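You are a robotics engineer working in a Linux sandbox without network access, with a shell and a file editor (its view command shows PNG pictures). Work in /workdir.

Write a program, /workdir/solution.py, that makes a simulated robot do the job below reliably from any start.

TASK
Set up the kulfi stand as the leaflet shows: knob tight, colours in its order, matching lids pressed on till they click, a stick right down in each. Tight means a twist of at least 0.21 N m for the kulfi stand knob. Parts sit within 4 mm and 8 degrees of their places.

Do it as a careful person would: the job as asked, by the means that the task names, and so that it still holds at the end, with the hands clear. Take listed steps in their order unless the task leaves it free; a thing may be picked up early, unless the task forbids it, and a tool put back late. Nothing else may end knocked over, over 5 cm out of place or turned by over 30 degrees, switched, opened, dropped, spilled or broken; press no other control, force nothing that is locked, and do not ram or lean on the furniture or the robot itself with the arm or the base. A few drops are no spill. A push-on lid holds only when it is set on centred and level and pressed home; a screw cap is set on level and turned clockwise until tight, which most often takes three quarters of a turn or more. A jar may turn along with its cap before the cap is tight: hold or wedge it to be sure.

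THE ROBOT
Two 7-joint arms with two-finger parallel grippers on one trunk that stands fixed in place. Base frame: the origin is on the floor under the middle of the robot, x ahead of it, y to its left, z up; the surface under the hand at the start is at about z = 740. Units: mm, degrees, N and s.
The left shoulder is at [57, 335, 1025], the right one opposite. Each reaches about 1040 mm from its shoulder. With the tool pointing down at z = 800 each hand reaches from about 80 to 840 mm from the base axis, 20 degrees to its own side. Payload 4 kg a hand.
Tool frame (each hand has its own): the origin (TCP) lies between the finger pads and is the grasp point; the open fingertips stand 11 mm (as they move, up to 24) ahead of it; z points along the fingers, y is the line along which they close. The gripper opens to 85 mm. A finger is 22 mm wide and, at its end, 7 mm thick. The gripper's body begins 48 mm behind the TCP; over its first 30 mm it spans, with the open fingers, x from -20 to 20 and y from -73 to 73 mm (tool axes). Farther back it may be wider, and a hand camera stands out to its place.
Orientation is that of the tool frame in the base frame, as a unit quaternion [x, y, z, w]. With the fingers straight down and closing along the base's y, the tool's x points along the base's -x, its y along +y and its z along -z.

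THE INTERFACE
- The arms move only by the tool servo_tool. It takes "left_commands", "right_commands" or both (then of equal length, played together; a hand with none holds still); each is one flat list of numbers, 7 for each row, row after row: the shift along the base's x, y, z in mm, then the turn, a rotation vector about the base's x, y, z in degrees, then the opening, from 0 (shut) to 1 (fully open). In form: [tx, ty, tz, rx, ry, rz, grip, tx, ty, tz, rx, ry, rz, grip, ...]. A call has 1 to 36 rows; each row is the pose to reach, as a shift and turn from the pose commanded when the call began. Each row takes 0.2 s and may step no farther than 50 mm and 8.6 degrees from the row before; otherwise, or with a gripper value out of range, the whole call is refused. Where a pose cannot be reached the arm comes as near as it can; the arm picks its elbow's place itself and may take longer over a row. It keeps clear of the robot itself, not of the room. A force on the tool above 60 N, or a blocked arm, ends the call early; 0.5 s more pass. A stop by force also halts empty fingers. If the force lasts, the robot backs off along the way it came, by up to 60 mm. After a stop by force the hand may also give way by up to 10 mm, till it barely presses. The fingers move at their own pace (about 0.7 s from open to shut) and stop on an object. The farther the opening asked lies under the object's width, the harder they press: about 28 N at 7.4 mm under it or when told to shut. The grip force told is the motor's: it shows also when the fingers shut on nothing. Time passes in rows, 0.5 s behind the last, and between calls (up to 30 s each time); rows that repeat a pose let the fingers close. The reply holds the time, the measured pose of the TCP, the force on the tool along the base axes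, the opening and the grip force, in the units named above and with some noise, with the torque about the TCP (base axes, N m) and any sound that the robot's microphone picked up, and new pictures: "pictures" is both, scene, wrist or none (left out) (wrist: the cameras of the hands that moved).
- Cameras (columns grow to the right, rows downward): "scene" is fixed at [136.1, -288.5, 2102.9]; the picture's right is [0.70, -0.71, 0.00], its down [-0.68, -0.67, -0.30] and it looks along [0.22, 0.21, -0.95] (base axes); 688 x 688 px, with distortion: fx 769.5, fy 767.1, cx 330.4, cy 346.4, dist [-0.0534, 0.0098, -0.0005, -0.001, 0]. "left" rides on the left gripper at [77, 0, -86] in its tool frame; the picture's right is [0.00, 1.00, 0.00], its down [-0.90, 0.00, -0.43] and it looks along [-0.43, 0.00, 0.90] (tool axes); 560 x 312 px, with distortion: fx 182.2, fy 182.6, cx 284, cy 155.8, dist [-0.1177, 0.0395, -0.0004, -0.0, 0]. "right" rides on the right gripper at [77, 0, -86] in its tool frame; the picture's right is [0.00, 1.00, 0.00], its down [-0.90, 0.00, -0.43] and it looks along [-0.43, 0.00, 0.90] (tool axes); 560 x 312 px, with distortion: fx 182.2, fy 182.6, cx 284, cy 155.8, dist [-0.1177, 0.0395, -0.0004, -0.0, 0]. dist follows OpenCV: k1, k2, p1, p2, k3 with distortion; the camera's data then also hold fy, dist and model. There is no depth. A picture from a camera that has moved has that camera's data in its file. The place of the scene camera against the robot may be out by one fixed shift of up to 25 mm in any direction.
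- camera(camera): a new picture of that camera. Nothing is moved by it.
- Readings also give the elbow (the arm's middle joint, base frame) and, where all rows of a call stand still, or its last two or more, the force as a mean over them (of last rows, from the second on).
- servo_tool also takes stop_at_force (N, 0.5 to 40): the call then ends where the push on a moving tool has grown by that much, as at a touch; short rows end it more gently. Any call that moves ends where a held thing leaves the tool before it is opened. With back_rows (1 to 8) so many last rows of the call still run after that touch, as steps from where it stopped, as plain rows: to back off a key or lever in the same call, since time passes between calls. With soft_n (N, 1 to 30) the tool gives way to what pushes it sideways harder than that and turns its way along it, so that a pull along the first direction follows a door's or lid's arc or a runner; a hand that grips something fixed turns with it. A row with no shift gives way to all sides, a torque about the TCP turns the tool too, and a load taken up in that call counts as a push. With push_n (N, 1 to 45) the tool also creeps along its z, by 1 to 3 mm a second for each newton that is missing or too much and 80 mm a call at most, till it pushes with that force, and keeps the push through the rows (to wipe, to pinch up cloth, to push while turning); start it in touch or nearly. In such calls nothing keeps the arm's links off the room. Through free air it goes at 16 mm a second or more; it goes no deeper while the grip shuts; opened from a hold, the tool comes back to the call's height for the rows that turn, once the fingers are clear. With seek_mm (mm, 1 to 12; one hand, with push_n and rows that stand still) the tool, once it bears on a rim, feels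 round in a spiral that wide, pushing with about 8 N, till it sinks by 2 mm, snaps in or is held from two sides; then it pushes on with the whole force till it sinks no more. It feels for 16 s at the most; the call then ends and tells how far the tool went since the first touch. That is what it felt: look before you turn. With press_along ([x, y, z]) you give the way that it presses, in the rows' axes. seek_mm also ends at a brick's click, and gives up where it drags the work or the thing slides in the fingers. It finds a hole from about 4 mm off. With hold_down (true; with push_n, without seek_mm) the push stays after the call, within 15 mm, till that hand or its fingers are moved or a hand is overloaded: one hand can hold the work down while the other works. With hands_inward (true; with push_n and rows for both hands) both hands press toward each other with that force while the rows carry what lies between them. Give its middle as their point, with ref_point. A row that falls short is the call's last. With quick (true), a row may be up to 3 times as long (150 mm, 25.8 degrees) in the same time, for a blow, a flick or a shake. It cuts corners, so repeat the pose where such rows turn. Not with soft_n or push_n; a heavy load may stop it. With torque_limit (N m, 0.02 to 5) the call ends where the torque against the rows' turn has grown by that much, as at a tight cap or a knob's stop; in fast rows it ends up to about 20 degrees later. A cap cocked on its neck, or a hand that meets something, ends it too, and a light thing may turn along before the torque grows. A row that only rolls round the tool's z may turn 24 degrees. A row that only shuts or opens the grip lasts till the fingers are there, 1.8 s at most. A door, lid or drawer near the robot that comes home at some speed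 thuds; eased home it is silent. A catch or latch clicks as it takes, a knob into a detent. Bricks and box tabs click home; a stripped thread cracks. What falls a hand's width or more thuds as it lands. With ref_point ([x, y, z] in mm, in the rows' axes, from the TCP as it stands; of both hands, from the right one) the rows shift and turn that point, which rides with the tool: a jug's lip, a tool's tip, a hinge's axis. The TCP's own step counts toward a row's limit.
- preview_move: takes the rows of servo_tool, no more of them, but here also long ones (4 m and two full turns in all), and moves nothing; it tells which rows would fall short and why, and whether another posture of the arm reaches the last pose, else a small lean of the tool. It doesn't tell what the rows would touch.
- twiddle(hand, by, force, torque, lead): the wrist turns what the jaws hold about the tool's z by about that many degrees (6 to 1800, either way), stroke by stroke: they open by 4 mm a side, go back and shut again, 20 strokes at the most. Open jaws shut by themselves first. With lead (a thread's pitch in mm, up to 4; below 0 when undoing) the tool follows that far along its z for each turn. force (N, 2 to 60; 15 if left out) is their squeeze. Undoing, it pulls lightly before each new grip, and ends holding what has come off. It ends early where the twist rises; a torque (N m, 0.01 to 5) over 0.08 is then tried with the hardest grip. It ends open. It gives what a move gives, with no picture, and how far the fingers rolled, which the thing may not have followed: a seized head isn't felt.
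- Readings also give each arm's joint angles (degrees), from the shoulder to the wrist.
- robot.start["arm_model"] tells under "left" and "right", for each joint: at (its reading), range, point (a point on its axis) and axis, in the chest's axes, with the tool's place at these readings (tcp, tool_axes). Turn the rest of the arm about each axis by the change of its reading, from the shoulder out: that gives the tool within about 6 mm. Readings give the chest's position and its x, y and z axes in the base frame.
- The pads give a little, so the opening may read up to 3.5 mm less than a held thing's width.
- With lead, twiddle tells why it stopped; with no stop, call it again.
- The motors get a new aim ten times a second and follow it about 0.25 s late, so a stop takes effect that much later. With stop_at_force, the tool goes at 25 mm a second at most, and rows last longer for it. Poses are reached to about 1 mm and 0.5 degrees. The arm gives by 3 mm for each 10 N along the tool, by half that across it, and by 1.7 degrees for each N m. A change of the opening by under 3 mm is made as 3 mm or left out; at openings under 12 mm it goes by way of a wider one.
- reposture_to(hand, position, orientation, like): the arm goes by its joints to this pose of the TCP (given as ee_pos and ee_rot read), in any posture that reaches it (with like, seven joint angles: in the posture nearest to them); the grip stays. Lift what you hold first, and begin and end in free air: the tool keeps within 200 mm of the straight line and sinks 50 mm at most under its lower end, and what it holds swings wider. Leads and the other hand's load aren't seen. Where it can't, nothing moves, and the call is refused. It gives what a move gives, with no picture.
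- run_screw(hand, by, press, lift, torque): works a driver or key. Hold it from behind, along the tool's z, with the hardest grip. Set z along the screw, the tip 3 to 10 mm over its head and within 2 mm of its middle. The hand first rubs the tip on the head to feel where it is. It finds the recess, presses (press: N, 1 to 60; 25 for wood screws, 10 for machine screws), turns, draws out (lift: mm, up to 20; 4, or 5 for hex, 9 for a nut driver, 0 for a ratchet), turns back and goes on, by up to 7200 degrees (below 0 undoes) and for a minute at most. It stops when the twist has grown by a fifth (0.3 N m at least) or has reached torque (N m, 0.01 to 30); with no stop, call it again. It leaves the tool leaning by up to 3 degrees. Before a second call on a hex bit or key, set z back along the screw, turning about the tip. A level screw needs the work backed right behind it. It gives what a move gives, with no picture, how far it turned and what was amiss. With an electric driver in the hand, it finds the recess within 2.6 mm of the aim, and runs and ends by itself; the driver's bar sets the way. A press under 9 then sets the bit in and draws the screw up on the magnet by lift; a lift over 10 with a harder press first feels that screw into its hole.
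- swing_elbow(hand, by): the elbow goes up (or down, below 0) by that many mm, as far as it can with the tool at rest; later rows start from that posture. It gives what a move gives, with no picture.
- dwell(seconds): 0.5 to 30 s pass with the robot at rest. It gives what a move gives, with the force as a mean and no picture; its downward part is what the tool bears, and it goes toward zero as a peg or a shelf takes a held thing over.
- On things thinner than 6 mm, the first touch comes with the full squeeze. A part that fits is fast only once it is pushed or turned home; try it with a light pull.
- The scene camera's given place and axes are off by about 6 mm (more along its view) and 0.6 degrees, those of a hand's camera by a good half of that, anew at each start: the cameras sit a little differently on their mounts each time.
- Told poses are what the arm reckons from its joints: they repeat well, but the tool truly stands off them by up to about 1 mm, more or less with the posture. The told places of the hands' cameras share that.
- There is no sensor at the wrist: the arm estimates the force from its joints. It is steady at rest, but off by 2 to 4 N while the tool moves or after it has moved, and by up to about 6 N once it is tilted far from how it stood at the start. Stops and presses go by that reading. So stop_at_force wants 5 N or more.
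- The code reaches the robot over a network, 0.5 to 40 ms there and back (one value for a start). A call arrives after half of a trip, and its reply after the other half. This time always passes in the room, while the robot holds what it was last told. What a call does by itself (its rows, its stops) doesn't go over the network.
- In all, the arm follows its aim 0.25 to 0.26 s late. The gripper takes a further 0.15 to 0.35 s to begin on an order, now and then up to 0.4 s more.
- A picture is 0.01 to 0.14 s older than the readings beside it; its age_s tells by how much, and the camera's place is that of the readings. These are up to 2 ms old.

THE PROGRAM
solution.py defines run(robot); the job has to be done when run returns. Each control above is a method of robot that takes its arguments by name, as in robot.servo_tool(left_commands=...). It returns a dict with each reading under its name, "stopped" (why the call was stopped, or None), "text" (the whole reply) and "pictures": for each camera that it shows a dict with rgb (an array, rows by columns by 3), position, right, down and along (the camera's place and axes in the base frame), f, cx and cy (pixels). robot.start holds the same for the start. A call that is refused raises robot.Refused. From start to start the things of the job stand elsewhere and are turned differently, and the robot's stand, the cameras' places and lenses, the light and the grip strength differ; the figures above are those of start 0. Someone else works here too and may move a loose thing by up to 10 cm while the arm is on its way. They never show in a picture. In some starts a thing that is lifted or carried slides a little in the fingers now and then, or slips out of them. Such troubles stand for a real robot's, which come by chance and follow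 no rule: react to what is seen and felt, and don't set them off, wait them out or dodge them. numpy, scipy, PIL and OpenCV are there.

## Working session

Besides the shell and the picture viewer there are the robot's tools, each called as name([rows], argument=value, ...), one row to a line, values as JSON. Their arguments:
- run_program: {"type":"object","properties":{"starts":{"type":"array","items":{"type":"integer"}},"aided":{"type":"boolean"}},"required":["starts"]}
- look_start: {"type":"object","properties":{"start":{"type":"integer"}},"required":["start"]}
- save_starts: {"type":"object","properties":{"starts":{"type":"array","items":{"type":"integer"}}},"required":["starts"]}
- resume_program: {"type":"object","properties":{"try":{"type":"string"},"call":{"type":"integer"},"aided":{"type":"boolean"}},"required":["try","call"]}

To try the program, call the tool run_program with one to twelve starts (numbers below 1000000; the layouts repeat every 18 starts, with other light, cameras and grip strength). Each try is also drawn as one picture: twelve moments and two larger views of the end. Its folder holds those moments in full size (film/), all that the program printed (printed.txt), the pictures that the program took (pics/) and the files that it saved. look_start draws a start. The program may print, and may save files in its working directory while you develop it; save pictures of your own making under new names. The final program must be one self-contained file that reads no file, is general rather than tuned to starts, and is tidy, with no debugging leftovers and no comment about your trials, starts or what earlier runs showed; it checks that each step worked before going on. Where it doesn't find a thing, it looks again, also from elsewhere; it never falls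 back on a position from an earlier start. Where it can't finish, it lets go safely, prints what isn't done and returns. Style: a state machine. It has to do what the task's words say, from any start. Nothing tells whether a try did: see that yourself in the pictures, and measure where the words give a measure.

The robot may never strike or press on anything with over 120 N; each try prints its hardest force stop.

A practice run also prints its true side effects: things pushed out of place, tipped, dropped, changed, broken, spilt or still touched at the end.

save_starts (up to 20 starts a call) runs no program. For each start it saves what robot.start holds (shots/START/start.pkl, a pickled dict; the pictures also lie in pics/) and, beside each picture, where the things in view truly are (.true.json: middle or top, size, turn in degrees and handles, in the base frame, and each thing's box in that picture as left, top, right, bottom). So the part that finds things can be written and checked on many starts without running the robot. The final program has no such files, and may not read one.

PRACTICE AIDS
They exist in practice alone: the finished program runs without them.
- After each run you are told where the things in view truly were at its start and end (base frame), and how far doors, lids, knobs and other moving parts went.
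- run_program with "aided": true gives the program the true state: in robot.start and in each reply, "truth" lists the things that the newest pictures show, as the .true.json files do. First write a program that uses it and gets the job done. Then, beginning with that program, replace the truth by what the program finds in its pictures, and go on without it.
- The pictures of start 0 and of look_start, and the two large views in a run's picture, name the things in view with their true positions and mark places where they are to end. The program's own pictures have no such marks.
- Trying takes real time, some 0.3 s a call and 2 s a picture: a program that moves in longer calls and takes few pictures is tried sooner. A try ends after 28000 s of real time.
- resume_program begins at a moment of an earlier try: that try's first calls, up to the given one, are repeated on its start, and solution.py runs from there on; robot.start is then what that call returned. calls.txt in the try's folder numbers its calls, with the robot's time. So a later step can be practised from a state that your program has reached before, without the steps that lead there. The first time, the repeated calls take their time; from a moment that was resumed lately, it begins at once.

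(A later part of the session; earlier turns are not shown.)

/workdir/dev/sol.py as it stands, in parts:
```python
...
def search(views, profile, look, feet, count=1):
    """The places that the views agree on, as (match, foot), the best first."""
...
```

```bash
cd /workdir/dev; sed -n 471,942p p3.py
```

```text
        views = []
        for hand in self.hands:
            self.use(hand)
            for aside in (330 - 2 * shift, 60 - shift):
                self.travel(Pose(np.array([ahead + shift, aside * hand.side, 1080]), 0, 20))
                views.append(hand.view())
            if hand not in self.stand_for:
                self.calibrate(views[-1])
        return views

    def calibrate(self, view):
        """Corrects the working hand's camera on the bare stand, seen from four sides."""
        hand = self.hand
        foot = find_discs([view], grid(np.array([550, 0, TABLE]), 250, 250, 5)).get(STAND)
        if foot is None:
            raise Trouble('the stand is not in sight')
        views = [view]
        for swing, back in ((-95 * hand.side, 30), (0, 70), (95 * hand.side, 30)):
            heading = hand.azimuth(foot) + swing
            self.travel(Pose(foot + 175 * UP - back * bearing(heading), heading))
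            views.append(hand.view())
        fit = fit_outline(views, hull_points(STAND.profile), 'light', foot, shift=(20, 20, 1), reach=8, camera=hand.camera)
        note('calibrate', hand.name, fit.support, fit.growth, fit.place, hand.camera.correction)  # DEV
        if fit.support < 0.8:
            hand.camera.correct(np.zeros(6))
            raise Trouble('the stand did not keep its place')
        foot = fit.place * (1, 1, 0) + TABLE * UP
        self.stand_for[hand] = Thing(STAND, 'light', foot, wrap(pattern_yaw(views, foot, STAND_RINGS) - 30, 60) + 30)
        self.table.stand = replace(self.stand_for[hand])

    def align_scene(self, scene, views):
        """Corrects the scene camera on the stand and the plate, as the hands see them."""
        places = grid(self.table.stand.foot + (0, 100, 0), 300, 450, 5)
        discs = [(pictures, find_discs(pictures, places)) for pictures in ([scene], views)]
        if all(len(feet) == 2 for _, feet in discs):
            align(scene, *([fit_outline(pictures, hull_points(kind.profile), 'light', feet[kind]).place
                            for kind in (STAND, PLATE)] for pictures, feet in discs))

    def look_closely(self, place):
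        """Three pictures of a place, from different sides."""
        self.use(self.hands[int(place[1] > 0)])
        hand, views = self.hand, []
        poses = hand.vantage(place, *map(np.ravel, np.meshgrid(HEADINGS, (-10, 10, 25))), 250)
        eyes = poses.carry(hand.camera.place[None])[:, 0]
        costs = self.awkwardness(hand, poses, hand.opening, self.table.posts()) + (25 - poses.lean) / 20
        for _ in range(3):
            hand.follow(*self.route(self.easiest_pose(poses, costs), hand.opening))
            if hand.reply['stopped']:
                raise Trouble('the hand was stopped on its way')
            views.append(hand.view())
            costs += 8 * np.exp(-(level_distance(eyes, views[-1].eye) / 100) ** 2)
        return views

    def track_down(self, thing):
        """Looks for a lost thing where it may be; tells whether it is found."""
        least = {KNOB: 0.4, STICK: 0.55}.get(thing.kind, 0.5)
        best = (least, None, None)
        for place in self.table.guesses(thing, self.overview):
            found = self.table.make_out(thing, self.look_closely(place), place)
            if 0.8 > found[0] > least - 0.1 and np.linalg.norm(found[1] - place) > 45:
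                found = self.table.make_out(thing, self.look_closely(found[1]), found[1])
            best = max(best, found, key=lambda entry: entry[0])
            if best[0] > least + 0.1:
                break
        if best[1] is None:
            print(f'a {thing.kind.name} is not in sight')
            return False
        self.table.enter(thing, *best[1:])
        note('FOUND', thing.kind.name, thing.look, thing.lie.name, 'match', best[0], 'middle', thing.middle, 'yaw', thing.yaw, 'tilt', thing.tilt, truth_near(thing))  # DEV
        return True

    # Taking

    def sight(self, thing, heading, lean):
        """Finds the thing anew from above, and from nearer; tells whether the plan for it still holds."""
        hand, poise = self.hand, thing.kind.bite + 22
        moved = self.table.locate_round(thing, hand.view(), 120)
        if moved is None:
            self.travel(hand.vantage(thing.foot, heading, lean, 330))
            if self.table.locate_round(thing, hand.view(), 160) is None:
                thing.lie = Lie.LOST
                raise Trouble(f'the {thing.kind.name} is not where it was')
            self.travel(thing.grasp(heading, lean).raised(poise))
            moved = self.table.locate_round(thing, hand.view(), 8) or 0
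        if moved < 10 and hand.place[2] > thing.grasp(heading, lean).place[2] + poise + 15:
            hand.follow(thing.grasp(heading, lean).raised(poise))
            moved = self.table.locate_round(thing, hand.view(), 120) or 0
        return moved < 10

    def grasp(self, thing, goal):
        """Lowers the fingers round the thing and shuts them; tells whether they have it."""
        hand, kind, opening = self.hand, thing.kind, self.hand.opening
        hand.follow(goal.at_least(hand.place[2]))
        by_touch = 5 if kind is STICK and thing.lie is Lie.ASTRAY else 0
        left = hand.feel_down(goal.raised(-by_touch), slack=1.5 + 1.5 * by_touch) - by_touch
        note('grasp', 'left', left, 'err', hand.place - goal.place)  # DEV
        if left < 4 and level_distance(goal.place, hand.place) < 4:
            hand.grip(0)
            note('shut', hand.width, hand.reading('gripper_force'), hand.place - goal.place)  # DEV
            if -3.5 < hand.width - kind.width < 3 and hand.width > 3:
                hand.hold, hand.clicked = Hold.taken(thing, replace(goal, place=hand.place)), False
                thing.lie = Lie.HELD
                return True
            hand.grip(opening)
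        hand.follow(hand.pose.raised(kind.bite + 22))
        return False

    def draw_out(self):
        """Draws what was taken along its axis till it is clear of the rims on the stand."""
        hand, hold = self.hand, self.hand.hold
        line = hand.carry(hold.foot + np.linspace(0, hold.thing.kind.height, 20)[:, None] * hold.axis) + 4 * UP
        shifts = np.outer(sorted(range(-60, 61, 5), key=abs), unit(line[-1] - line[0])).clip((-60, -60, 0))
        rims = [post for thing in self.table.built(self.table.done) for post in thing.posts]
        shift = shifts[clearance(line + shifts[:, None], rims, 4).argmax()]
        note('draw out', shift)  # DEV
        if shift.any():
            hand.follow(replace(hand.pose, place=hand.place + shift + 3 * UP), stride=5, stop_at_force=10)

    def lift(self):
        """Raises what was taken; near the table's edge on a slope toward its middle, where there is room."""
        hand, posts = self.hand, self.table.posts()
        low, points = hand.pose.raised(10), hand.points(0)
        top = low.at_least(self.clear_height(low, low, 0))
        run = np.clip(self.table.stand.foot[0] - 50 - low.place[0], 0, 120)
        slopes = (replace(top, place=top.place + share * run * bearing(angle))
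                  for share in (1, 0.5) for angle in (0, 20, -20, 40, -40, 60, -60))
        gap = clearance(low.carry(points), posts, 8) - 1
        top = next((goal for goal in slopes if hand.strain(goal) < 3
                    and clearance(low.toward(goal, np.linspace(0, 1, 25)).carry(points), posts, 8).min() > gap), top)
        note('lift', top.place - low.place)  # DEV
        if not hand.follow(low, top, stride=35):
            raise Trouble('the hand was stopped as it rose')

    # Setting

    def measure_hold(self, least=0.0):
        """Looks how the thing sits in the fingers, and notes a slide of at least so much; gives the view past it."""
        hand, hold, view = self.hand, self.hand.hold, self.hand.view()
        kind, turn = hold.thing.kind, hand.turn * hold.turn
        if kind in (PLATE, MOULD, LID):
            pinch = hand.carry(hold.foot + kind.pinch * hold.axis)
            slides = [-depth * hold.axis for depth in np.arange(0, kind.bite, 4)] + [(4, 0, 0), (-4, 0, 0)]
            fits = [fit_outline([view], hull_points(kind.profile) - kind.pinch * UP, hold.thing.look,
                                pinch + hand.turn.apply(slide), turn, shift=(1.5, 0.3, 1.5), tilt=(0.4, 1.5, 0), frame=hand.turn)
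                    for slide in slides]
            fit = max(fits, key=lambda fit: fit.support + 0.12 * (fit is fits[0]))
            foot = fit.place - fit.turn.apply(kind.pinch * UP)
            note('hold', kind.name, least, 'sups', [round(float(f.support), 2) for f in fits], 'g', fit.growth, 'shift', hand.turn.inv().apply(fit.place - pinch), 'tilt', hand.turn.inv().apply((fit.turn * turn.inv()).as_rotvec(degrees=True)), 'w', hand.width)  # DEV
            if fit.support > 0.5 and np.linalg.norm(foot - hand.carry(hold.foot)) >= least:
                if kind is PLATE:
                    yaw = pattern_yaw([view], foot, ((foot[2] + kind.height, HOLE_RADIUS),))
                    fit.turn = yawed(yaw - fit.turn.as_euler('ZYX', degrees=True)[0]) * fit.turn
                hand.hold = Hold(hold.thing, hand.turn.inv().apply(foot - hand.place), hand.turn.inv() * fit.turn)
        return hand.past_load(view)

    def measure_tip(self, heading):
        """Holds the stick against the bare table, and looks where its two ends are."""
        hand, hold = self.hand, self.hand.hold
        lean = max(hold.lean, 0)
        sight = attitude(heading, lean).apply(hold.foot - hand.camera.place)
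        midway = (hand.place + self.table.stand.foot) / 2 * (1, 1, 0) + (OVER_ALL + 50) * UP
        spots = grid(midway, 160, 160, 20)
        rays = spots[:, None] + np.linspace(0, 160, 17)[:, None] * sight / -sight[2]
        poses = Pose(spots - attitude(heading, lean).apply(hold.foot), heading, lean)
        costs = (level_distance(spots, midway) / 10 - clearance(rays, self.table.posts(), 35) + 2 * hand.strain(poses)
                 + np.maximum(self.table.stand.foot[0] - 150 - rays[:, -1, 0], 0))
        self.travel(self.easiest_pose(poses, costs / 2))
        view, pinch = hand.view(), hold.foot + STICK.pinch * hold.axis
        slide = hand.read_slide(view) - hold.slide
        if abs(slide) > 2.5:
            hold.foot = hold.foot - slide * hold.axis
        pixel = find_tip(view, *hand.carry([pinch, hold.foot]))
        if pixel is not None:
            edge = view.onto_plane(pixel, hand.carry(hold.foot), hand.turn.apply(hold.axis))[0]
            tip = hand.turn.inv().apply(edge - hand.place) - STICK.radius * np.cross(hold.axis, (0, 1, 0))
            hand.hold = replace(hold, foot=tip, turn=Rotation.align_vectors([pinch - tip], [hold.axis])[0] * hold.turn)
        note('tip', 'base', hold.slide, 'slide', slide, 'NOT SEEN' if pixel is None else hand.hold.foot - hold.foot, 'world', hand.carry(hand.hold.foot), truth_near(Thing(STICK, '', hand.carry(hand.hold.foot))))  # DEV

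    def find_seat(self, heading):
        """Carries the held part to the stand, and looks for what it is set on; gives where its foot belongs."""
        hand, table, (kind, slot) = self.hand, self.table, self.step
        for distance in (200, 200, 300, 200):
            aim = table.seat(kind, slot) + (kind.entry - kind.seat) * UP
            if kind is PLATE:       # it is so wide that the camera has to look past it
                aside = bearing(heading + 90)
                aim = table.stand.foot + math.copysign(180, aside @ (hand.place - aim)) * aside + 50 * UP
            self.travel(hand.vantage(aim, heading, hand.hold.lean, distance))
            view = self.measure_hold()
            foot = table.locate_built(SUPPORT[kind], slot, view) if kind in SUPPORT else None
            if foot is not None:
                return foot + (kind.seat - SUPPORT[kind].seat) * UP
            if table.locate_stand([view]) < 10 and kind not in SUPPORT:
                if kind is PLATE and level_distance(table.stand.foot, self.stand_for[hand].foot) < 2.5:
                    table.stand = replace(self.stand_for[hand])
                return table.seat(kind, slot)
        raise Trouble(f'the place for the {kind.name} is not in sight')

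    def seat_pose(self, foot, heading):
        """The pose, near this heading, at which the held part stands on a foot; the plate with its holes in line."""
        hold = self.hand.hold
        if hold.thing.kind is PLATE:
            held_yaw = (attitude(heading, hold.lean) * hold.turn).as_euler('ZYX', degrees=True)[0]
            heading += wrap(self.table.stand.yaw - held_yaw, 60)
        return hold.pose_for(foot, heading)

    def set_down(self, foot, heading):
        """Lowers the held part onto its seat, feeling for the way in if need be; tells whether it got there."""
        hand, (kind, slot) = self.hand, self.step
        goal, poise = self.seat_pose(foot, heading), kind.entry - kind.seat + kind.bite + 6
        self.travel(goal.raised(poise))
        hand.follow(goal.raised(poise))
        view = self.measure_hold(least=1.5)
        lid = self.table.locate_built(LID, slot, view) if kind is STICK else None
        goal = self.seat_pose(foot if lid is None else lid + (STICK.seat - LID.seat) * UP, goal.heading)
        goal = spoil(self, goal)  # DEV
        if not hand.follow(goal.raised(poise)) or level_distance(hand.place, goal.place) > 4:
            self.misses.append((hand, goal))
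            return False
        left = hand.feel_down(goal.raised(-10), slack=12.5) - 10
        note('set down', kind.name, 'left', left, 'err', (hand.place - goal.place)[:2], 'F', hand.reading('ft_force'), hand.reply['stopped'] is not None)  # DEV
        if left > kind.slack and kind is not STICK:     # a stick would only swivel in the fingers
            hand.send(np.zeros((3, 7)), push_n=8, seek_mm=4, press_along=[0, 0, -1])
            note('seek', hand.place - goal.place, hand.reply['text'][-300:])  # DEV
            left = hand.feel_down(hand.pose.raised(goal.place[2] - 10 - hand.place[2]), slack=12.5) - 10
            note('after seek', left)  # DEV
        return -6 < left <= kind.slack or hand.clicked

    def find_built(self):
        """The foot of the mould or lid just set, seen from two sides if need be."""
        hand, (kind, slot) = self.hand, self.step
        foot = self.table.locate_built(kind, slot, hand.view())
        if foot is None:
            top = self.table.seat(kind, slot) + kind.height * UP
            ahead = hand.azimuth(top)
            self.travel(hand.vantage(top, ahead - math.copysign(50, hand.pose.heading - ahead), 0, 200))
            foot = self.table.locate_built(kind, slot, hand.view())
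        if foot is None:
            raise Trouble(f'the {kind.name} is not in its place')
        return foot

    def touch_top(self, top, opening, poise):
        """Sets the fingertips on something from so far above; gives by how much it is higher than this point."""
        hand = self.hand
        headings, leans = map(np.ravel, np.meshgrid(HEADINGS, (0, 10, 20, 30)))
        by_edge = (leans > 0) & (self.part.kind is LID)
        tips = np.outer(by_edge, (-11, 0, 0)) + tip_reach(opening) * UP
        poses = Pose(top - attitude(headings, leans).apply(tips), headings, leans)
        costs = self.awkwardness(hand, poses, opening, self.table.posts(step=self.step))
        goal = self.easiest_pose(poses, costs + (leans / 12) ** 2 + np.abs(headings - hand.pose.heading) / 100)
        self.travel(goal.raised(poise + 10), opening)
        hand.follow(goal.raised(poise))
        return hand.feel_down(goal.raised(-8), slack=11) - 8

    def stroke(self):
        """Presses the knob, so that the stand stays put, and turns it as far as the wrist goes; tells if it is tight."""
        hand, push, opening = self.hand, 10 * GIVE, KNOB.width + 10
        hand.grip(0)
        if abs(hand.width - KNOB.width) > 5:
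            hand.grip(opening)
            raise Trouble('the knob is not on the stud')
        hand.send([[0, 0, -push, 0, 0, 0, 0]])
        ahead, before, twists = hand.azimuth(hand.place), hand.twist, []
        turns = np.arange(12, max(hand.pose.heading - ahead + 135, 13), 12)
        stopped = hand.send([[0, 0, -THREAD_PITCH * turn / 360, 0, 0, -turn, 0] for turn in turns], torque_limit=0.35)['stopped']
        note('stroke', hand.pose.heading - ahead, hand.place, 'F', hand.reading('ft_force'), 'M', before, hand.twist, 'w', hand.width, bool(stopped))  # DEV
        if stopped:
            hand.send([[0, 0, -push, 0, 0, 0, 0]])
        if stopped or hand.twist - before > TIGHT:
            for _ in range(3):
                hand.send([[0, 0, 0, 0, 0, -turn, 0] for turn in (2, 4, 4)])
                twists.append(hand.twist)
        hand.grip(opening)
        if twists: note('nudges', twists, 'open', hand.twist)  # DEV
        tight = bool(twists) and np.mean(twists[1:]) - hand.twist > TIGHT
        back = 0 if tight else ahead + 130 - hand.pose.heading
        hand.send([[0, 0, push, 0, 0, turn, opening] for turn in np.linspace(0, back, 2 + int(abs(back) / 23))])
        return tight

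    def complete(self):
        self.table.loose.remove(self.part)
        self.table.done.add(self.step)
        self.entries.clear()
        self.misses.clear()
        return State.FETCH

    # The states

    def unfold(self):
        for hand in self.hands:
            hand.unfold()
        return State.SURVEY

    def survey(self):
        """Looks over the whole table: reads the leaflet, and takes or checks the stock."""
        table = self.table
        scene = View(self.robot.camera(camera='scene')['pictures']['scene'], self.scene_camera)
        views = self.look_round()
        if not table.order:
            orders = Counter(filter(None, map(read_leaflet, views + [scene])))
            note('leaflet', orders)  # DEV
            if not orders:
                raise Trouble('the leaflet is not legible')
            table.order = orders.most_common(1)[0][0]
        if table.loose:
            table.locate_stand(views)
        else:
            self.align_scene(scene, views)
        self.overview = views + [scene] * bool(self.scene_camera.correction.any())
        table.scene, table.first_scene = scene, table.first_scene or scene
        table.leaflet = find_leaflet(self.overview, table.stand.foot)
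        if not table.locate_rack(self.overview) and not table.rack:
            raise Trouble('the stick rack is not in sight')
        (table.check_stock if table.loose else table.take_stock)(self.overview)
        return State.HUNT

    def hunt(self):
        """Looks for the lost parts, the bulky ones first; a stick that was left in a lid is felt for."""
        lost = [thing for thing in self.table.loose if thing.lie is Lie.LOST]
        for thing in sorted(lost, key=lambda thing: (PLATE, MOULD, LID, KNOB, STICK).index(thing.kind)):
            placed = thing.kind is STICK and self.table.step_under(thing) or self.track_down(thing)
            if placed and self.table.step_under(thing):
                self.part, self.step, self.hand.clicked = thing, self.table.step_under(thing), False
                return FINISHING[thing.kind]
        if lost:
            self.park()
        return State.FETCH

    def fetch(self):
        """Takes a part for the next step of the leaflet, or one that has to go aside."""
        table = self.table
        if not table.open_steps():
            return State.CHECK_ALL
        kind = table.open_steps()[0][0]
        if kind is KNOB and table.covers_knob(unless_seen=self.searches > 0 and not self.uncovered):
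            self.uncovered = True
            table.take_back((PLATE, None))
        things = ([thing for thing in table.loose if thing.lie is Lie.ASTRAY and thing.kind not in (kind, STICK)]
                  or [thing for thing in table.loose if thing.kind is kind and thing.known])
        self.searches = 0 if things else self.searches + 1
        if not things:
            return State.SET_ASIDE if self.searches < SEARCHES else State.GIVE_UP
        option = self.plan(things)
        thing, kind, heading, lean = option.thing, option.thing.kind, option.pose.heading, option.pose.lean
        ready = thing.lie is Lie.READY
        self.travel(option.pose.raised(kind.bite + 22), max(kind.width + 14, 24 * ready))
        if ready and not self.sight(thing, heading, lean):
            return State.FETCH
        if not self.grasp(thing, thing.grasp(heading, lean) if ready else option.pose):
            again = any(level_distance(pose.place, option.pose.place) < 20 for _, pose in self.misses)
            self.misses.append((self.hand, option.pose))
            if ready and not again:
                return State.FETCH
            thing.lie = Lie.LOST
            raise Trouble(f'the {kind.name} could not be taken')
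        self.part, self.step = thing, option.step
        if kind is STICK:
            self.hand.hold.slide = self.hand.read_slide(self.hand.view())
        if not ready:
            self.draw_out()
        self.lift()
        return State.PLACE if option.step else State.SET_ASIDE

    def place(self):
        """Brings the held part onto its seat, and lets go of it."""
        hand, kind = self.hand, self.part.kind
        for _ in range(3):
            heading = self.easiest_pose(*self.seatings(hand, hand.hold, self.step, hand.pose.heading)).heading
            if kind is STICK:
                self.measure_tip(heading)
            if self.set_down(self.find_seat(heading), heading):
                break
        else:
            raise Trouble(f'the {kind.name} does not go into its place')
        if kind.push:
            hand.press(kind.push)
            note('press', hand.clicked, hand.place, hand.width)  # DEV
        hand.release(kind.width + 9)
        hand.follow(hand.pose.raised(kind.bite + 45))
        return FINISHING[kind]

    def check_plate(self):
        """Sees that the plate's holes stand over the stand's rings; else it is taken off again."""
        stand = self.table.stand
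        turn = wrap(pattern_yaw([self.hand.view()], stand.foot, PLATE_HOLES) - stand.yaw, 60)
        note('plate turn', turn)  # DEV
        if abs(turn) < 4:
            return self.complete()
        self.part.put(self.table.seat(*self.step) + PLATE.height / 2 * UP, UP, Lie.ASTRAY)
        return State.FETCH

    def tighten(self):
        """Turns the knob clockwise, stroke by stroke, till its twist is felt."""
        hand = self.hand
        seated = Thing(KNOB, 'dark', self.table.seat(*self.step))
        goal = seated.grasp(hand.azimuth(seated.foot) + 130, 0)
        self.travel(goal, KNOB.width + 14)
        if hand.feel_down(goal, slack=1.5) > 3 or not any(self.stroke() for _ in range(16)):
            raise Trouble('the knob does not come tight')
        hand.follow(hand.pose.raised(55))
        return self.complete()

    def check_mould(self):
        self.find_built()
        return self.complete()

    def press_lid(self):
        """Presses a lid that has not clicked yet with the fingertips, on both sides of its collar."""
        hand = self.hand
        if not hand.clicked:
            foot = self.find_built()
            left = self.touch_top(foot + LID.height * UP, 26, 14)
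            for force in (24, 36):
                if not hand.clicked:
                    hand.press(force)
            note('press home', hand.clicked, left)  # DEV
            hand.follow(hand.pose.raised(40))
            if not hand.clicked:
                self.part.put(foot + (LID.height / 2 + np.clip(left, 0, 6)) * UP, UP, Lie.ASTRAY)
                return State.FETCH
        return self.complete()

    def push_stick(self):
        """Pushes the stick down by its top, and feels that this stands at the right height."""
        hand, seat = self.hand, self.table.seat(*self.step)
        poise = max(self.part.foot[2] - seat[2], 0) + 12
        left = self.touch_top(self.part.middle * (1, 1, 0) + (seat[2] + STICK.height) * UP, 0, poise)
        note('push stick', left)  # DEV
        hand.follow(hand.pose.raised(poise + 25))
        if abs(left) > 4.5:
            self.part.foot = seat * (1, 1, 0) + TABLE * UP
            raise Trouble('the stick is not right down')
        return self.complete()

    def set_aside(self):
        """Sets what is held down on a free spot, as upright as it can be, and brings the arm back to rest."""
        hand = self.hand
        if hand.hold:
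            goal = self.easiest_pose(*self.restings(hand, hand.hold))
            note('aside', hand.hold.thing.kind.name, goal, 'tilt', wrap(hand.hold.lean - goal.lean))  # DEV
            self.travel(goal)
            hand.follow(goal.raised(25))
            left = hand.feel_down(goal.raised(-4), slack=8)
            note('aside left', left - 4)  # DEV
            thing = hand.hold.thing
            thing.asides += 1
            hand.release(thing.kind.width + ROOM_TO_FALL)
            hand.follow(hand.pose.withdrawn(BACK_OFF))
            self.misses.append((hand, goal))
        self.park()
        return State.SURVEY

    def check_all(self):
        """A last look at the stand: a slot that shows no lid of its colour counts as not done."""
        table = self.table
        views = self.look_closely(table.stand.foot + LID.seat * UP)
        table.locate_stand(views)
        for slot in SLOTS:
            if all(table.locate_built(LID, slot, view) is None for view in views):
                table.done -= {(kind, slot) for kind in (MOULD, LID, STICK)}
        return State.DONE

    def finish(self):
        try:
            self.set_aside()
        except (Trouble, self.robot.Refused) as trouble:
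            print(f'clearing the hands: {trouble}')
        missing = [kind.name if slot is None else f'{kind.name} {slot + 1}' for kind, slot in self.table.open_steps()]
        print('not done: ' + ', '.join(missing) if missing else 'the kulfi stand is set up')


def run(robot):
    Job(robot).run()
```

```bash
cd /workdir/dev; cat nt.sh; cat x7.py; grep -n "" ../runs/030_start70/notes.txt | awk -F' ' '{t=$2+0; if (t>200 && t<420) print}' | cut -c1-220 | head -70
```

```text
#!/bin/bash
# nt.sh RUN PATTERN [width]
grep -E "$2" /workdir/runs/$1/notes.txt | grep -v "injected drop" | sed 's/np.float64//g; s/Pose(place=array//; s/\.00//g; s/  */ /g; s/heading/h/; s/from.*holdlean/hl/; s/\(\.[0-9]\)[0-9]*/\1/g; s/stopped in row [0-9]* //; s/; the commanded pose.*//' | cut -c1-${3:-150}


ODDS = {'plate': 0, 'knob': 0.4, 'mould': 0.55, 'lid': 0.0, 'stick': 0}
LAST = 8
TRIED, ARMED, RNG = set(), [], []
CAP[0] = 1400
_lift, _send, _complete = Job.lift, Hand.send, Job.complete


def lift(self):
    _lift(self)
    if not RNG: RNG.append(np.random.default_rng(int(self.robot.start['pictures']['scene']['rgb'].astype(int).sum()) % 100000))
    rng, hand, n = RNG[0], self.hand, len(self.table.done)
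    kind = hand.hold.thing.kind
    ARMED.clear()
    if n in TRIED or not self.step: return
    TRIED.add(n)
    if rng.random() > ODDS[kind.name]: return
    if kind is KNOB:
        at = self.table.seat(MOULD, int(rng.integers(6)))
        self.travel(Pose(at * (1, 1, 0) + 885 * UP, hand.azimuth(at), 0))
        note('INJECT drop knob into hole')
        hand.release(85)
        raise Trouble('injected drop')
    ARMED.extend([rng.uniform(0.65, 1)] if rng.random() < 0.5 else [None, rng.uniform(0, 0.9)])


def send(self, rows, **options):
    if ARMED and self.hold:
        share, kind = ARMED.pop(0), self.hold.thing.kind
        if share is not None:
            rows = np.array(rows, float)
            k = int(share * len(rows))
            rows = rows[:k + 3]
            rows[k:, 6] = max(kind.width + 14, 24)
            _send(self, rows, **options)
            note('INJECT drop', kind.name, 'row', k, self.place)
            if self.hold: self.release(kind.width + 14)
            raise Trouble('injected drop')
    return _send(self, rows, **options)


def complete(self):
    state = _complete(self)
    if len(self.table.done) >= LAST:
        self.table.open_steps = lambda: []
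        return State.DONE
    return state


Job.lift, Hand.send, Job.complete = lift, send, complete
_stroke = Job.stroke
def stroke(self):
    _stroke(self)
    return True
Job.stroke = stroke
80: 213.0 #121 grasp left 0.63 err [-0.01 -0.2   0.63]
81: 214.6 #122 shut 42.20 28.2 [-0.01 -0.    0.63]
82: 214.6 #122 draw out [-0.  0.  0.]
83: 214.6 #122 lift [120.     0.   102.01]
84: 217.1 #123 STATE SET_ASIDE 2 MB 317 cpu 27.57
85: 217.1 #124 aside mould Pose(place=array([ 463.08, -453.86,  824.  ]), heading=np.float64(80.0), lean=np.float64(-70.58591208773366)) tilt 0.00
86: 227.3 #127 aside left 1.50
87: 237.8 #131 STATE SURVEY 2 MB 317 cpu 27.81
88: 252.2 #142 stand 0.77 0.15 [-0.16 -0.68  0.  ] [541.83 -14.31 740.  ]
89: 252.2 #142 stand yaw 19.43
90: 252.2 #142 rack 0.92 [ 0.05 -0.94  0.  ] 0.06
91: 252.2 #142 check mould pink 0.85 [379. 344.]
92: 252.2 #142 check mould pink 0.73 [346. 216.]
93: 252.2 #142 check mould green 0.72 [454. 177.]
94: 252.2 #142 check mould yellow 0.79 [468. 276.]
95: 252.2 #142 check mould yellow 0.89 [344. 110.]
96: 252.2 #142 check lid pink 0.89 [ 335. -178.]
97: 252.2 #142 check lid pink 0.92 [ 460. -260.]
98: 252.2 #142 check lid green 0.83 [383. -94.]
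99: 252.2 #142 check lid green 0.72 [ 413. -351.]
100: 252.2 #142 check lid yellow 0.89 [ 369. -277.]
101: 252.2 #142 check lid yellow 0.93 [ 491. -174.]
102: 252.2 #142 STATE HUNT 2 MB 317 cpu 28.94
103: 252.2 #142 guesses mould green last [ 462. -460.  784.] [(0.58, [462.0, -469.0, 784.0]), (0.54, [467.0, -486.0, 782.0]), (0.36, [463.0, -456.0, 790.0]), (-0.22, [777.0, -64.0, 787.0]), (1.0, [475.0, -485.0, 755.0]),
104: 274.2 #154 made out 0.48 [ 453.55 -452.57  784.28] [ 0.28 -0.25  0.93]
105: 274.2 #154 refined 0.62 -0.09 [ 457.14 -457.55  784.18] [ 0.18 -0.1   0.98]
106: 274.2 #154 made out 0.47 [ 465.32 -460.07  783.  ] [-0.03 -0.02  1.  ]
107: 274.2 #154 refined 0.77 -0.09 [ 462.98 -461.17  782.85] [0.01 0.   1.  ]
108: 284.7 #163 made out 0.21 [795.52 -84.65 785.31] [-0.16 -0.22  0.96]
109: 284.7 #163 refined 0.29 0.00 [795.41 -84.91 786.64] [-0.13 -0.2   0.97]
110: 284.7 #163 made out 0.18 [795.77 -83.14 790.38] [ 0.27  0.31 -0.91]
111: 284.7 #163 refined 0.20 -0.03 [795.83 -82.96 790.59] [ 0.28  0.32 -0.9 ]
112: 284.7 #163 PRINT a mould is not in sight
113: 292.6 #165 STATE FETCH 2 MB 317 cpu 37.28
114: 292.6 #166 plan mould green READY to 1 cost 1.39 right lean 5 heading 50.00 from [454.23 177.   740.  ] holdlean 5.00
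115: 298.7 #168 locate mould green 8 match 0.89 sup 0.86 g -0.02 moved [-1.97 -1.58  0.  ] at [452.26 175.42 740.  ]
116: 302.3 #170 grasp left -0.38 err [ 0.37 -0.13 -0.38]
117: 303.9 #171 shut 41.10 27.8 [ 0.37 -0.33 -0.38]
118: 303.9 #171 lift [ 39.53   0.   102.06]
119: 306.1 #172 STATE PLACE 2 MB 317 cpu 38.89
120: 308.7 #175 hold mould 0.00 sups [0.59, 0.52, 0.29, 0.32, 0.27, 0.6, 0.54] g -0.10 shift [-0.65 -0.25  0.07] tilt [ 0.31  0.91 -0.  ] w 41.10
121: 308.7 #175 stand 1.00 0.13 [-0.74  1.23  0.  ] [541.09 -13.09 740.  ]
122: 308.7 #175 stand yaw 19.43
123: 311.5 #178 hold mould 1.50 sups [0.69, 0.59, 0.33, 0.37, 0.31, 0.65, 0.66] g -0.11 shift [-0.36 -0.12  0.21] tilt [0.11 0.63 0.  ] w 41.10
124: 316.7 #180 set down mould left -0.62 err [-0.21 -0.34] F [ 0.6 -0.6 -0.2] True
125: 318.9 #182 STATE CHECK_MOULD 2 MB 317 cpu 39.35
126: 318.9 #183 built mould 1 match 0.89 sup 0.80 g -0.29 off [-0.84 -0.32  0.  ] [587.35 -53.73 748.  ]
127: 318.9 #183 STATE FETCH 3 MB 317 cpu 39.39
128: 318.9 #184 plan mould yellow READY to 5 cost 1.43 right lean 5 heading 80.00 from [344.23 110.   740.  ] holdlean 5.00
129: 323.0 #186 locate mould yellow 8 match 0.91 sup 0.93 g -0.05 moved [-1.69 -2.01  0.  ] at [342.54 107.99 740.  ]
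130: 326.9 #188 grasp left -0.38 err [ 0.45  0.81 -0.38]
131: 328.7 #189 shut 41.50 27.8 [ 0.55  0.81 -0.18]
132: 328.7 #189 lift [120.     0.   102.01]
133: 331.3 #190 STATE PLACE 3 MB 317 cpu 40.72
134: 333.3 #193 hold mould 0.00 sups [0.73, 0.76, 0.73, 0.42, 0.34, 0.76, 0.58] g -0.25 shift [-0.41 -0.53  0.96] tilt [-0.1   0.91 -0.  ] w 41.50
135: 333.3 #193 stand 1.00 0.19 [-0.37 -0.83  0.  ] [540.72 -13.92 740.  ]
136: 333.3 #193 stand yaw 18.23
137: 336.1 #196 hold mould 1.50 sups [0.82, 0.74, 0.77, 0.39, 0.44, 0.8, 0.78] g -0.11 shift [-0.07 -0.08  0.24] tilt [ 0.16 -0.29 -0.  ] w 41.50
138: 341.2 #198 set down mould left -0.88 err [-0.1   0.08] F [0.  0.6 0.7] True
139: 343.6 #200 STATE CHECK_MOULD 3 MB 317 cpu 41.16
140: 343.6 #201 built mould 5 match 0.84 sup 0.92 g -0.34 off [-0.07 -0.4   0.  ] [553.31  46.38 748.  ]
141: 343.6 #201 STATE FETCH 4 MB 317 cpu 41.21
142: 349.6 #204 plan mould yellow READY to 2 cost 2.64 left lean 0 heading -10.00 from [469.23 276.   740.  ] holdlean 0.00
143: 352.2 #206 locate mould yellow 8 match 0.86 sup 0.96 g 0.01 moved [-2.57 -1.65  0.  ] at [466.66 274.35 740.  ]
144: 356.0 #208 grasp left -0.40 err [ 0.04  0.35 -0.4 ]
145: 357.8 #209 shut 41.10 28.3 [ 0.04  0.35 -0.2 ]
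146: 357.8 #209 lift [ 24.02   0.   102.08]
147: 360.0 #210 STATE PLACE 4 MB 317 cpu 42.23
148: 363.2 #213 hold mould 0.00 sups [0.92, 0.9, 0.64, 0.5, 0.53, 0.88, 0.93] g 0.13 shift [-0.73  0.3   0.01] tilt [-0.04  1.07 -0.  ] w 41.10
149: 363.2 #213 stand 1.00 0.34 [ 0.83 -0.25  0.  ] [541.55 -14.17 740.  ]
```

```bash
cd /workdir/dev; python - <<'E'
import glob,re
rows=[]
for f in sorted(glob.glob('../runs/02[2-9]_*/notes.txt')+glob.glob('../runs/030_*/notes.txt')):
    L=open(f).read().splitlines(); cur=None
    for i,l in enumerate(L):
        m=re.search(r'guesses (\w+) (\w+)',l)
        if m: cur=m.group(1)
        m=re.search(r'made out (\S+)',l)
        if m and i+1<len(L) and 'refined' in L[i+1]:
            r=re.search(r'refined (\S+) (\S+) (.*)',L[i+1])
            rows.append((cur,float(m.group(1)),float(r.group(1)),float(r.group(2)),f.split('/')[2],l.split()[0],r.group(3)))
print(len(rows))
for r in sorted(rows,key=lambda r:r[1]):
    if r[1]<0.62 and r[2]>0.52: print(r)
E
./nt.sh 030_start68 "PRINT|FOUND|INJECT|made out|refined|guesses|plan " 170 | tail -42
```

```text
508
('lid', 0.23, 0.53, -0.19, '022_start34', '564.0', '[554.98 -56.86 837.16] [ 0.72 -0.62 -0.33]')
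('lid', 0.34, 1.0, 0.2, '022_start34', '461.2', '[551.19 -48.   845.57] [0.16 0.05 0.99]')
('mould', 0.34, 0.7, -1.05, '027_start65', '296.4', '[578.65 255.06 757.52] [-0.22  0.97  0.09]')
('mould', 0.34, 1.0, -0.02, '030_start69', '1087.8', '[629.   286.83 782.71] [-0.01  0.01  1.  ]')
('lid', 0.38, 0.7, 0.19, '022_start34', '603.4', '[549.8  -51.41 842.41] [0.57 0.59 0.57]')
('lid', 0.39, 0.94, -0.14, '026_start54', '611.9', '[ 455.24 -152.77  748.38] [-0.08 -0.24 -0.97]')
('lid', 0.41, 0.9, 0.07, '022_start34', '480.5', '[550.91 -46.85 845.16] [ 0.29  0.52 -0.8 ]')
('lid', 0.42, 1.0, -0.02, '022_start34', '583.2', '[550.86 -50.4  842.35] [-0.12  0.3   0.95]')
('lid', 0.42, 0.86, 0.22, '022_start34', '646.9', '[550.91 -51.71 842.93] [-0.07  0.37  0.93]')
('mould', 0.42, 0.65, -0.83, '027_start65', '1106.2', '[495.14 291.11 756.18] [0.12 0.99 0.09]')
('lid', 0.44, 0.55, -1.0, '027_start60', '687.3', '[ 539.7  -200.18  768.73] [-0.01 -0.82 -0.57]')
('mould', 0.46, 0.58, -0.16, '027_start62', '601.6', '[609.09 289.91 787.92] [-0.18 -0.38  0.91]')
('lid', 0.47, 1.0, -0.02, '022_start34', '665.3', '[550.76 -49.68 842.33] [-0.04  0.36  0.93]')
('mould', 0.47, 0.77, -0.09, '030_start70', '274.2', '[ 462.98 -461.17  782.85] [0.01 0.   1.  ]')
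('mould', 0.47, 0.53, 0.13, '030_start70', '407.2', '[ 453.86 -456.88  783.88] [ 0.26 -0.13  0.96]')
('mould', 0.47, 0.81, 0.06, '030_start70', '407.2', '[ 463.42 -461.3   781.81] [0.01 0.01 1.  ]')
('plate', 0.48, 1.0, 0.02, '030_start66', '372.8', '[616.46 321.07 746.41] [-0.  0. -1.]')
('mould', 0.48, 0.62, -0.09, '030_start70', '274.2', '[ 457.14 -457.55  784.18] [ 0.18 -0.1   0.98]')
('mould', 0.49, 0.58, 0.0, '030_start68', '1387.3', '[641.2  298.66 787.76] [-0.18 -0.4   0.9 ]')
('lid', 0.5, 0.71, 0.05, '022_start33', '1482.0', '[533.66  -8.47 816.48] [0.89 0.45 0.02]')
('mould', 0.52, 0.62, -0.01, '029_start67', '329.0', '[471.98 204.75 782.89] [ 0.04 -0.14  0.99]')
('lid', 0.53, 0.66, 0.04, '022_start32', '935.2', '[678.21 -17.83 760.76] [-0.38  0.61 -0.69]')
(None, 0.53, 0.56, -0.75, '025_start47', '203.3', '[ 581.96 -475.52  763.91] [-0.75  0.07 -0.65]')
('mould', 0.53, 0.68, -0.06, '027_start59', '534.8', '[544.62 357.69 782.29] [0.03 0.08 1.  ]')
('mould', 0.53, 0.63, 0.11, '029_start67', '329.0', '[470.65 204.58 782.69] [ 0.08 -0.13  0.99]')
('mould', 0.53, 0.6, 0.04, '030_start68', '1300.2', '[ 517.68 -464.78  784.43] [0.14 0.2  0.97]')
('lid', 0.54, 0.98, 0.05, '023_start44', '1406.8', '[ 687.26 -226.36  763.5 ] [-0.91  0.09  0.39]')
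('mould', 0.54, 0.59, 0.01, '024_start46', '502.9', '[398.86 -87.05 783.85] [-0.08 -0.21  0.98]')
('mould', 0.54, 0.72, -0.27, '027_start62', '195.0', '[ 545.15 -101.1   786.79] [-0.47 -0.34 -0.82]')
('mould', 0.54, 0.94, -0.28, '027_start62', '310.1', '[545.19 -99.91 785.17] [-0.48 -0.38 -0.79]')
('mould', 0.54, 0.53, -0.16, '027_start65', '813.4', '[618.46 307.73 784.92] [-0.16 -0.27  0.95]')
('mould', 0.55, 0.68, 0.13, '024_start46', '502.9', '[401.73 -94.43 782.92] [-0.16  0.01  0.99]')
('mould', 0.55, 0.62, 0.05, '027_start60', '337.7', '[648.36 156.6  783.05] [-0.13  0.08  0.99]')
('mould', 0.55, 0.71, -0.12, '030_start69', '701.2', '[579.92  11.58 795.12] [-0.43  0.02  0.9 ]')
('mould', 0.55, 0.91, -0.0, '030_start70', '419.0', '[ 462.9  -461.99  783.24] [0.01 0.01 1.  ]')
('lid', 0.56, 0.69, -0.11, '022_start32', '742.1', '[678.41 -18.75 762.14] [-0.43  0.63 -0.65]')
('lid', 0.56, 0.68, -0.05, '022_start32', '1045.5', '[678.21 -18.29 762.14] [-0.43  0.61 -0.67]')
('lid', 0.56, 0.7, -0.26, '022_start32', '1139.9', '[678.79 -18.56 762.02] [-0.44  0.61 -0.66]')
('lid', 0.56, 0.68, -0.09, '022_start32', '1282.9', '[677.86 -18.04 761.47] [-0.42  0.6  -0.69]')
('lid', 0.56, 0.97, 0.02, '023_start44', '1265.1', '[ 687.05 -226.36  764.61] [-0.92  0.1   0.39]')
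('mould', 0.56, 0.91, -0.58, '024_start45', '433.4', '[459.02 -96.55 761.22] [ 0.41 -0.91  0.1 ]')
('lid', 0.56, 0.99, -0.29, '024_start45', '629.7', '[640.02 345.77 755.37] [-0.12  0.06 -0.99]')
('mould', 0.56, 0.65, -1.01, '030_start66', '1083.2', '[613.42 189.24 758.89] [-0.18 -0.98  0.11]')
('mould', 0.56, 0.77, 0.21, '030_start68', '1300.2', '[ 520.61 -456.35  782.6 ] [ 0.06 -0.04  1.  ]')
('mould', 0.56, 0.91, 0.16, '030_start71', '763.9', '[512.17 319.46 781.86] [-0. -0.  1.]')
('lid', 0.57, 0.68, -0.05, '022_start32', '610.7', '[677.64 -18.05 761.15] [-0.38  0.62 -0.69]')
('lid', 0.57, 0.7, -0.21, '022_start33', '950.0', '[532.    -6.6  821.68] [-0.88 -0.46  0.1 ]')
('mould', 0.57, 0.74, -0.07, '027_start60', '337.7', '[644.1  157.09 782.94] [-0.01  0.07  1.  ]')
('mould', 0.57, 0.91, 0.14, '027_start65', '639.8', '[665.53 442.07 781.93] [-0.  0.  1.]')
('mould', 0.57, 0.54, -0.65, '030_start66', '781.0', '[531.42   1.2  797.1 ] [-0.08  0.42  0.9 ]')
('mould', 0.57, 0.76, 0.11, '030_start69', '1072.4', '[565.24  23.19 792.06] [-0.01 -0.29  0.96]')
('mould', 0.57, 0.59, 0.08, '030_start71', '284.3', '[725.25 253.08 786.4 ] [-0.38 -0.3   0.87]')
('lid', 0.58, 0.98, -0.22, '024_start45', '199.7', '[639.83 346.15 755.11] [-0.07 -0.13 -0.99]')
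('mould', 0.58, 0.61, 0.17, '027_start61', '440.5', '[706.27 344.27 783.05] [-0.06 -0.15  0.99]')
('mould', 0.58, 0.56, 0.35, '027_start64', '370.8', '[653.35 170.61 782.83] [-0.3  -0.15  0.94]')
('mould', 0.58, 0.62, 0.04, '027_start65', '639.8', '[672.03 456.37 785.14] [-0.18 -0.38  0.91]')
('mould', 0.58, 0.88, 0.08, '027_start65', '813.4', '[612.76 298.23 782.25] [ 0. -0.  1.]')
('mould', 0.58, 0.71, 0.07, '027_start65', '1019.6', '[477.19 339.92 782.83] [0.06 0.1  0.99]')
('lid', 0.59, 0.99, -0.12, '022_start35', '1463.2', '[ 470.96 -247.91  756.7 ] [-0.09  0.17 -0.98]')
('mould', 0.59, 0.88, -0.03, '023_start43', '358.1', '[430.49 340.44 783.3 ] [ 0.01 -0.    1.  ]')
('lid', 0.59, 0.89, -0.56, '024_start46', '202.1', '[598.05 164.62 759.84] [-0.04  0.08 -1.  ]')
('mould', 0.59, 0.8, -0.03, '027_start62', '601.6', '[601.9  276.13 783.86] [0.01 0.   1.  ]')
('mould', 0.59, 0.62, -0.15, '027_start65', '370.2', '[684.81 349.12 786.95] [-0.26 -0.36  0.9 ]')
('mould', 0.59, 0.8, -0.12, '030_start68', '1131.8', '[560.08  71.09 791.56] [-0.16 -0.05  0.99]')
('lid', 0.6, 0.67, 0.22, '022_start33', '1132.1', '[532.56  -8.89 816.01] [-0.9  -0.43  0.09]')
('lid', 0.6, 0.78, -0.03, '022_start33', '1495.7', '[534.42  -6.78 818.63] [-0.9  -0.43 -0.02]')
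('mould', 0.6, 0.89, -0.43, '027_start59', '344.3', '[349.54 386.84 759.28] [ 0.98 -0.2   0.  ]')
('plate', 0.61, 0.62, -0.15, '022_start33', '123.1', '[509.22 -19.65 749.4 ] [ 0.   -0.01 -1.  ]')
('lid', 0.61, 0.67, 0.06, '022_start33', '1576.0', '[532.22  -8.73 816.48] [ 0.9   0.43 -0.09]')
('mould', 0.61, 0.83, 0.16, '026_start49', '418.6', '[411.11 160.58 782.46] [0. 0. 1.]')
('mould', 0.61, 0.86, 0.14, '027_start60', '471.5', '[643.75 156.93 782.54] [-0.   -0.01  1.  ]')
('mould', 0.61, 0.7, 0.01, '027_start63', '286.6', '[410.1   93.86 782.89] [-0.09 -0.06  0.99]')
('mould', 0.61, 0.61, -0.17, '027_start65', '370.2', '[684.8  349.05 787.06] [-0.26 -0.36  0.9 ]')
('mould', 0.61, 0.59, -0.04, '027_start65', '506.1', '[680.61 352.08 786.13] [-0.24 -0.33  0.91]')
('mould', 0.61, 0.6, -0.01, '027_start65', '506.1', '[680.6  352.05 786.01] [-0.24 -0.33  0.91]')
('mould', 0.61, 0.67, -0.02, '030_start66', '903.8', '[611.2  161.42 784.61] [ 0. -0.  1.]')
1115.0 #649 made out 0.8 [622.5 281.7 760.6 ] [0.2 0.9 0.1]
1115.0 #649 refined 0.9 0.0 [622.5 281.6 758.1] [0.2 0.9 0.0]
1115.0 #649 FOUND mould pink ASTRAY match 0.8 middle [622.5 281.6 758.1] yaw 75.4 tilt 84.7 TRUE [622.0, 281.0, 758.0] tilt 84 d [0.6 0.6 0.1]
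1115.0 #649 guesses mould green last [556. 70. 895.] [(0.5, [571.0, 67.0, 792.0]), (-0.1, [598.0, -289.0, 788.0]), (-0.2, [308.0, -605.0, 782.0]), (-0.2, [386.0, -60.0, 7
1131.8 #659 made out 0.5 [569.2 74.0 792. ] [-0.4 -0.1 0.9]
1131.8 #659 refined 0.8 -0.1 [560.0 71.0 791.5] [-0.1 -0.0 0.9]
1131.8 #659 made out 0.3 [571.6 73.3 856.7] [-0.4 -0.0 -0.8]
1131.8 #659 refined 0.3 -0.3 [570.0 72.5 859.3] [-0.4 -0.1 -0.8]
1163.2 #679 made out 0.1 [ 592.1 -299.5 787.3] [ 0.3 -0.2 -0.9]
1163.2 #679 refined 0.1 -0.1 [ 594.4 -300.7 786.5] [ 0.3 -0.2 -0.9 ]
1179.0 #689 made out 0.1 [ 335.4 -694.6 760.2] [-0.9 -0.0 0.1]
1179.0 #689 refined 0.1 -0.0 [ 335.0 -693.0 768.8] [-0.9 -0.1 0.0]
1179.0 #689 made out 0.1 [ 266.8 -686.6 787.3] [-0.3 -0.3 -0.8]
1179.0 #689 refined 0.1 -0.0 [ 263.5 -689.1 785.0] [-0.3 -0.3 -0.8]
1179.0 #689 FOUND mould green ASTRAY match 0.5 middle [560.0 71.0 791.5] yaw 0 tilt 0 TRUE [553.0, 69.0, 790.0] tilt 0 d [7.1 2.1 1.6]
1186.9 #692 plan mould green ASTRAY to ASIDE cost -7.6 right lean 5 h 10 hl 5
1245.6 #717 guesses mould pink last [623. 282. 758.] [(0.8, [621.0, 281.0, 760.0]), (0.8, [621.0, 281.0, 761.0]), (-0.1, [480.0, -164.0, 787.0]), (-0.1, [474.0, -126.0, 7
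1261.4 #726 made out 0.8 [622.3 281.8 759.2] [0.2 0.9 0.0]
1261.4 #726 refined 0.9 0.0 [622.4 281.7 757.8] [0.2 0.9 0.0]
1261.4 #726 made out 0.8 [622.7 282.0 760.5] [0.2 0.9 0.1]
1261.4 #726 refined 0.9 0.0 [622.5 281.7 757.8] [0.2 0.9 0.0]
1261.4 #726 FOUND mould pink ASTRAY match 0.8 middle [622.4 281.7 758.0] yaw 75.5 tilt 84.6 TRUE [622.0, 281.0, 758.0] tilt 84 d [0.5 0.7 0.1]
1261.4 #726 guesses mould green last [ 530. -460. 784.] [(0.5, [526.0, -465.0, 784.0]), (0.5, [529.0, -482.0, 782.0]), (0.4, [526.0, -454.0, 784.0]), (-0.2, [606.0, -304.
1286.8 #738 made out 0.5 [ 516.9 -441.3 783.6] [ 0.1 -0.4 0.8]
1286.8 #738 refined 0.4 -0.3 [ 519.8 -443.9 786.9] [ 0.0 -0.3 0.9]
1286.8 #738 made out 0.4 [ 518.8 -441.4 783.6] [ 0.1 -0.4 0.8]
1286.8 #738 refined 0.4 -0.3 [ 519.9 -443.5 787.1] [ 0.0 -0.4 0.9]
1300.2 #748 made out 0.5 [ 515.7 -452.0 784.4 ] [ 0.2 -0.1 0.9]
1300.2 #748 refined 0.7 0.2 [ 520.6 -456.3 782.6 ] [ 0.0 -0.0 1. ]
1300.2 #748 made out 0.5 [ 515.4 -471.8 783.8] [0.2 0.3 0.9 ]
1300.2 #748 refined 0.6 0.0 [ 517.6 -464.7 784.4] [0.1 0.2 0.9]
1312.0 #757 made out 0.1 [ 595.2 -314.1 787.4] [ 0.3 0.1 -0.9]
1312.0 #757 refined 0 0 [ 595.2 -314.1 787.4] [ 0.3 0.1 -0.9]
1312.0 #757 FOUND mould green READY match 0.5 middle [ 520.6 -456.3 782.5 ] yaw 0 tilt 0 TRUE [523.0, -458.0, 782.0] tilt 0 d [-2.4 1.6 0.5]
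1322.6 #762 plan mould pink ASTRAY to ASIDE cost -0.5 left lean -45 h 80 hl 39.6
1369.2 #788 guesses mould pink last [632. 282. 783.] [(0.8, [635.0, 284.0, 783.0]), (0.3, [643.0, 297.0, 787.0]), (-0.1, [468.0, -88.0, 789.0]), (-0.1, [486.0, -178.0, 78
1387.3 #798 made out 0.8 [634.9 284.2 783.1 ] [-0. 0. 1.]
1387.3 #798 refined 0.9 0.1 [634.8 284.1 783.3] [-0. 0. 1.]
1387.3 #798 made out 0.4 [638.5 299.7 784.0] [-0.0 -0.4 0.9]
1387.3 #798 refined 0.5 0 [641.2 298.6 787.7] [-0.1 -0.4 0.9 ]
1387.3 #798 FOUND mould pink READY match 0.8 middle [634.8 284.1 782.5 ] yaw 0 tilt 0 TRUE [634.0, 283.0, 782.0] tilt 0 d [0.9 1.2 0.5]
1394.6 #801 plan mould pink READY to 3 cost 1.2 left lean 0 h 0 hl 0
```

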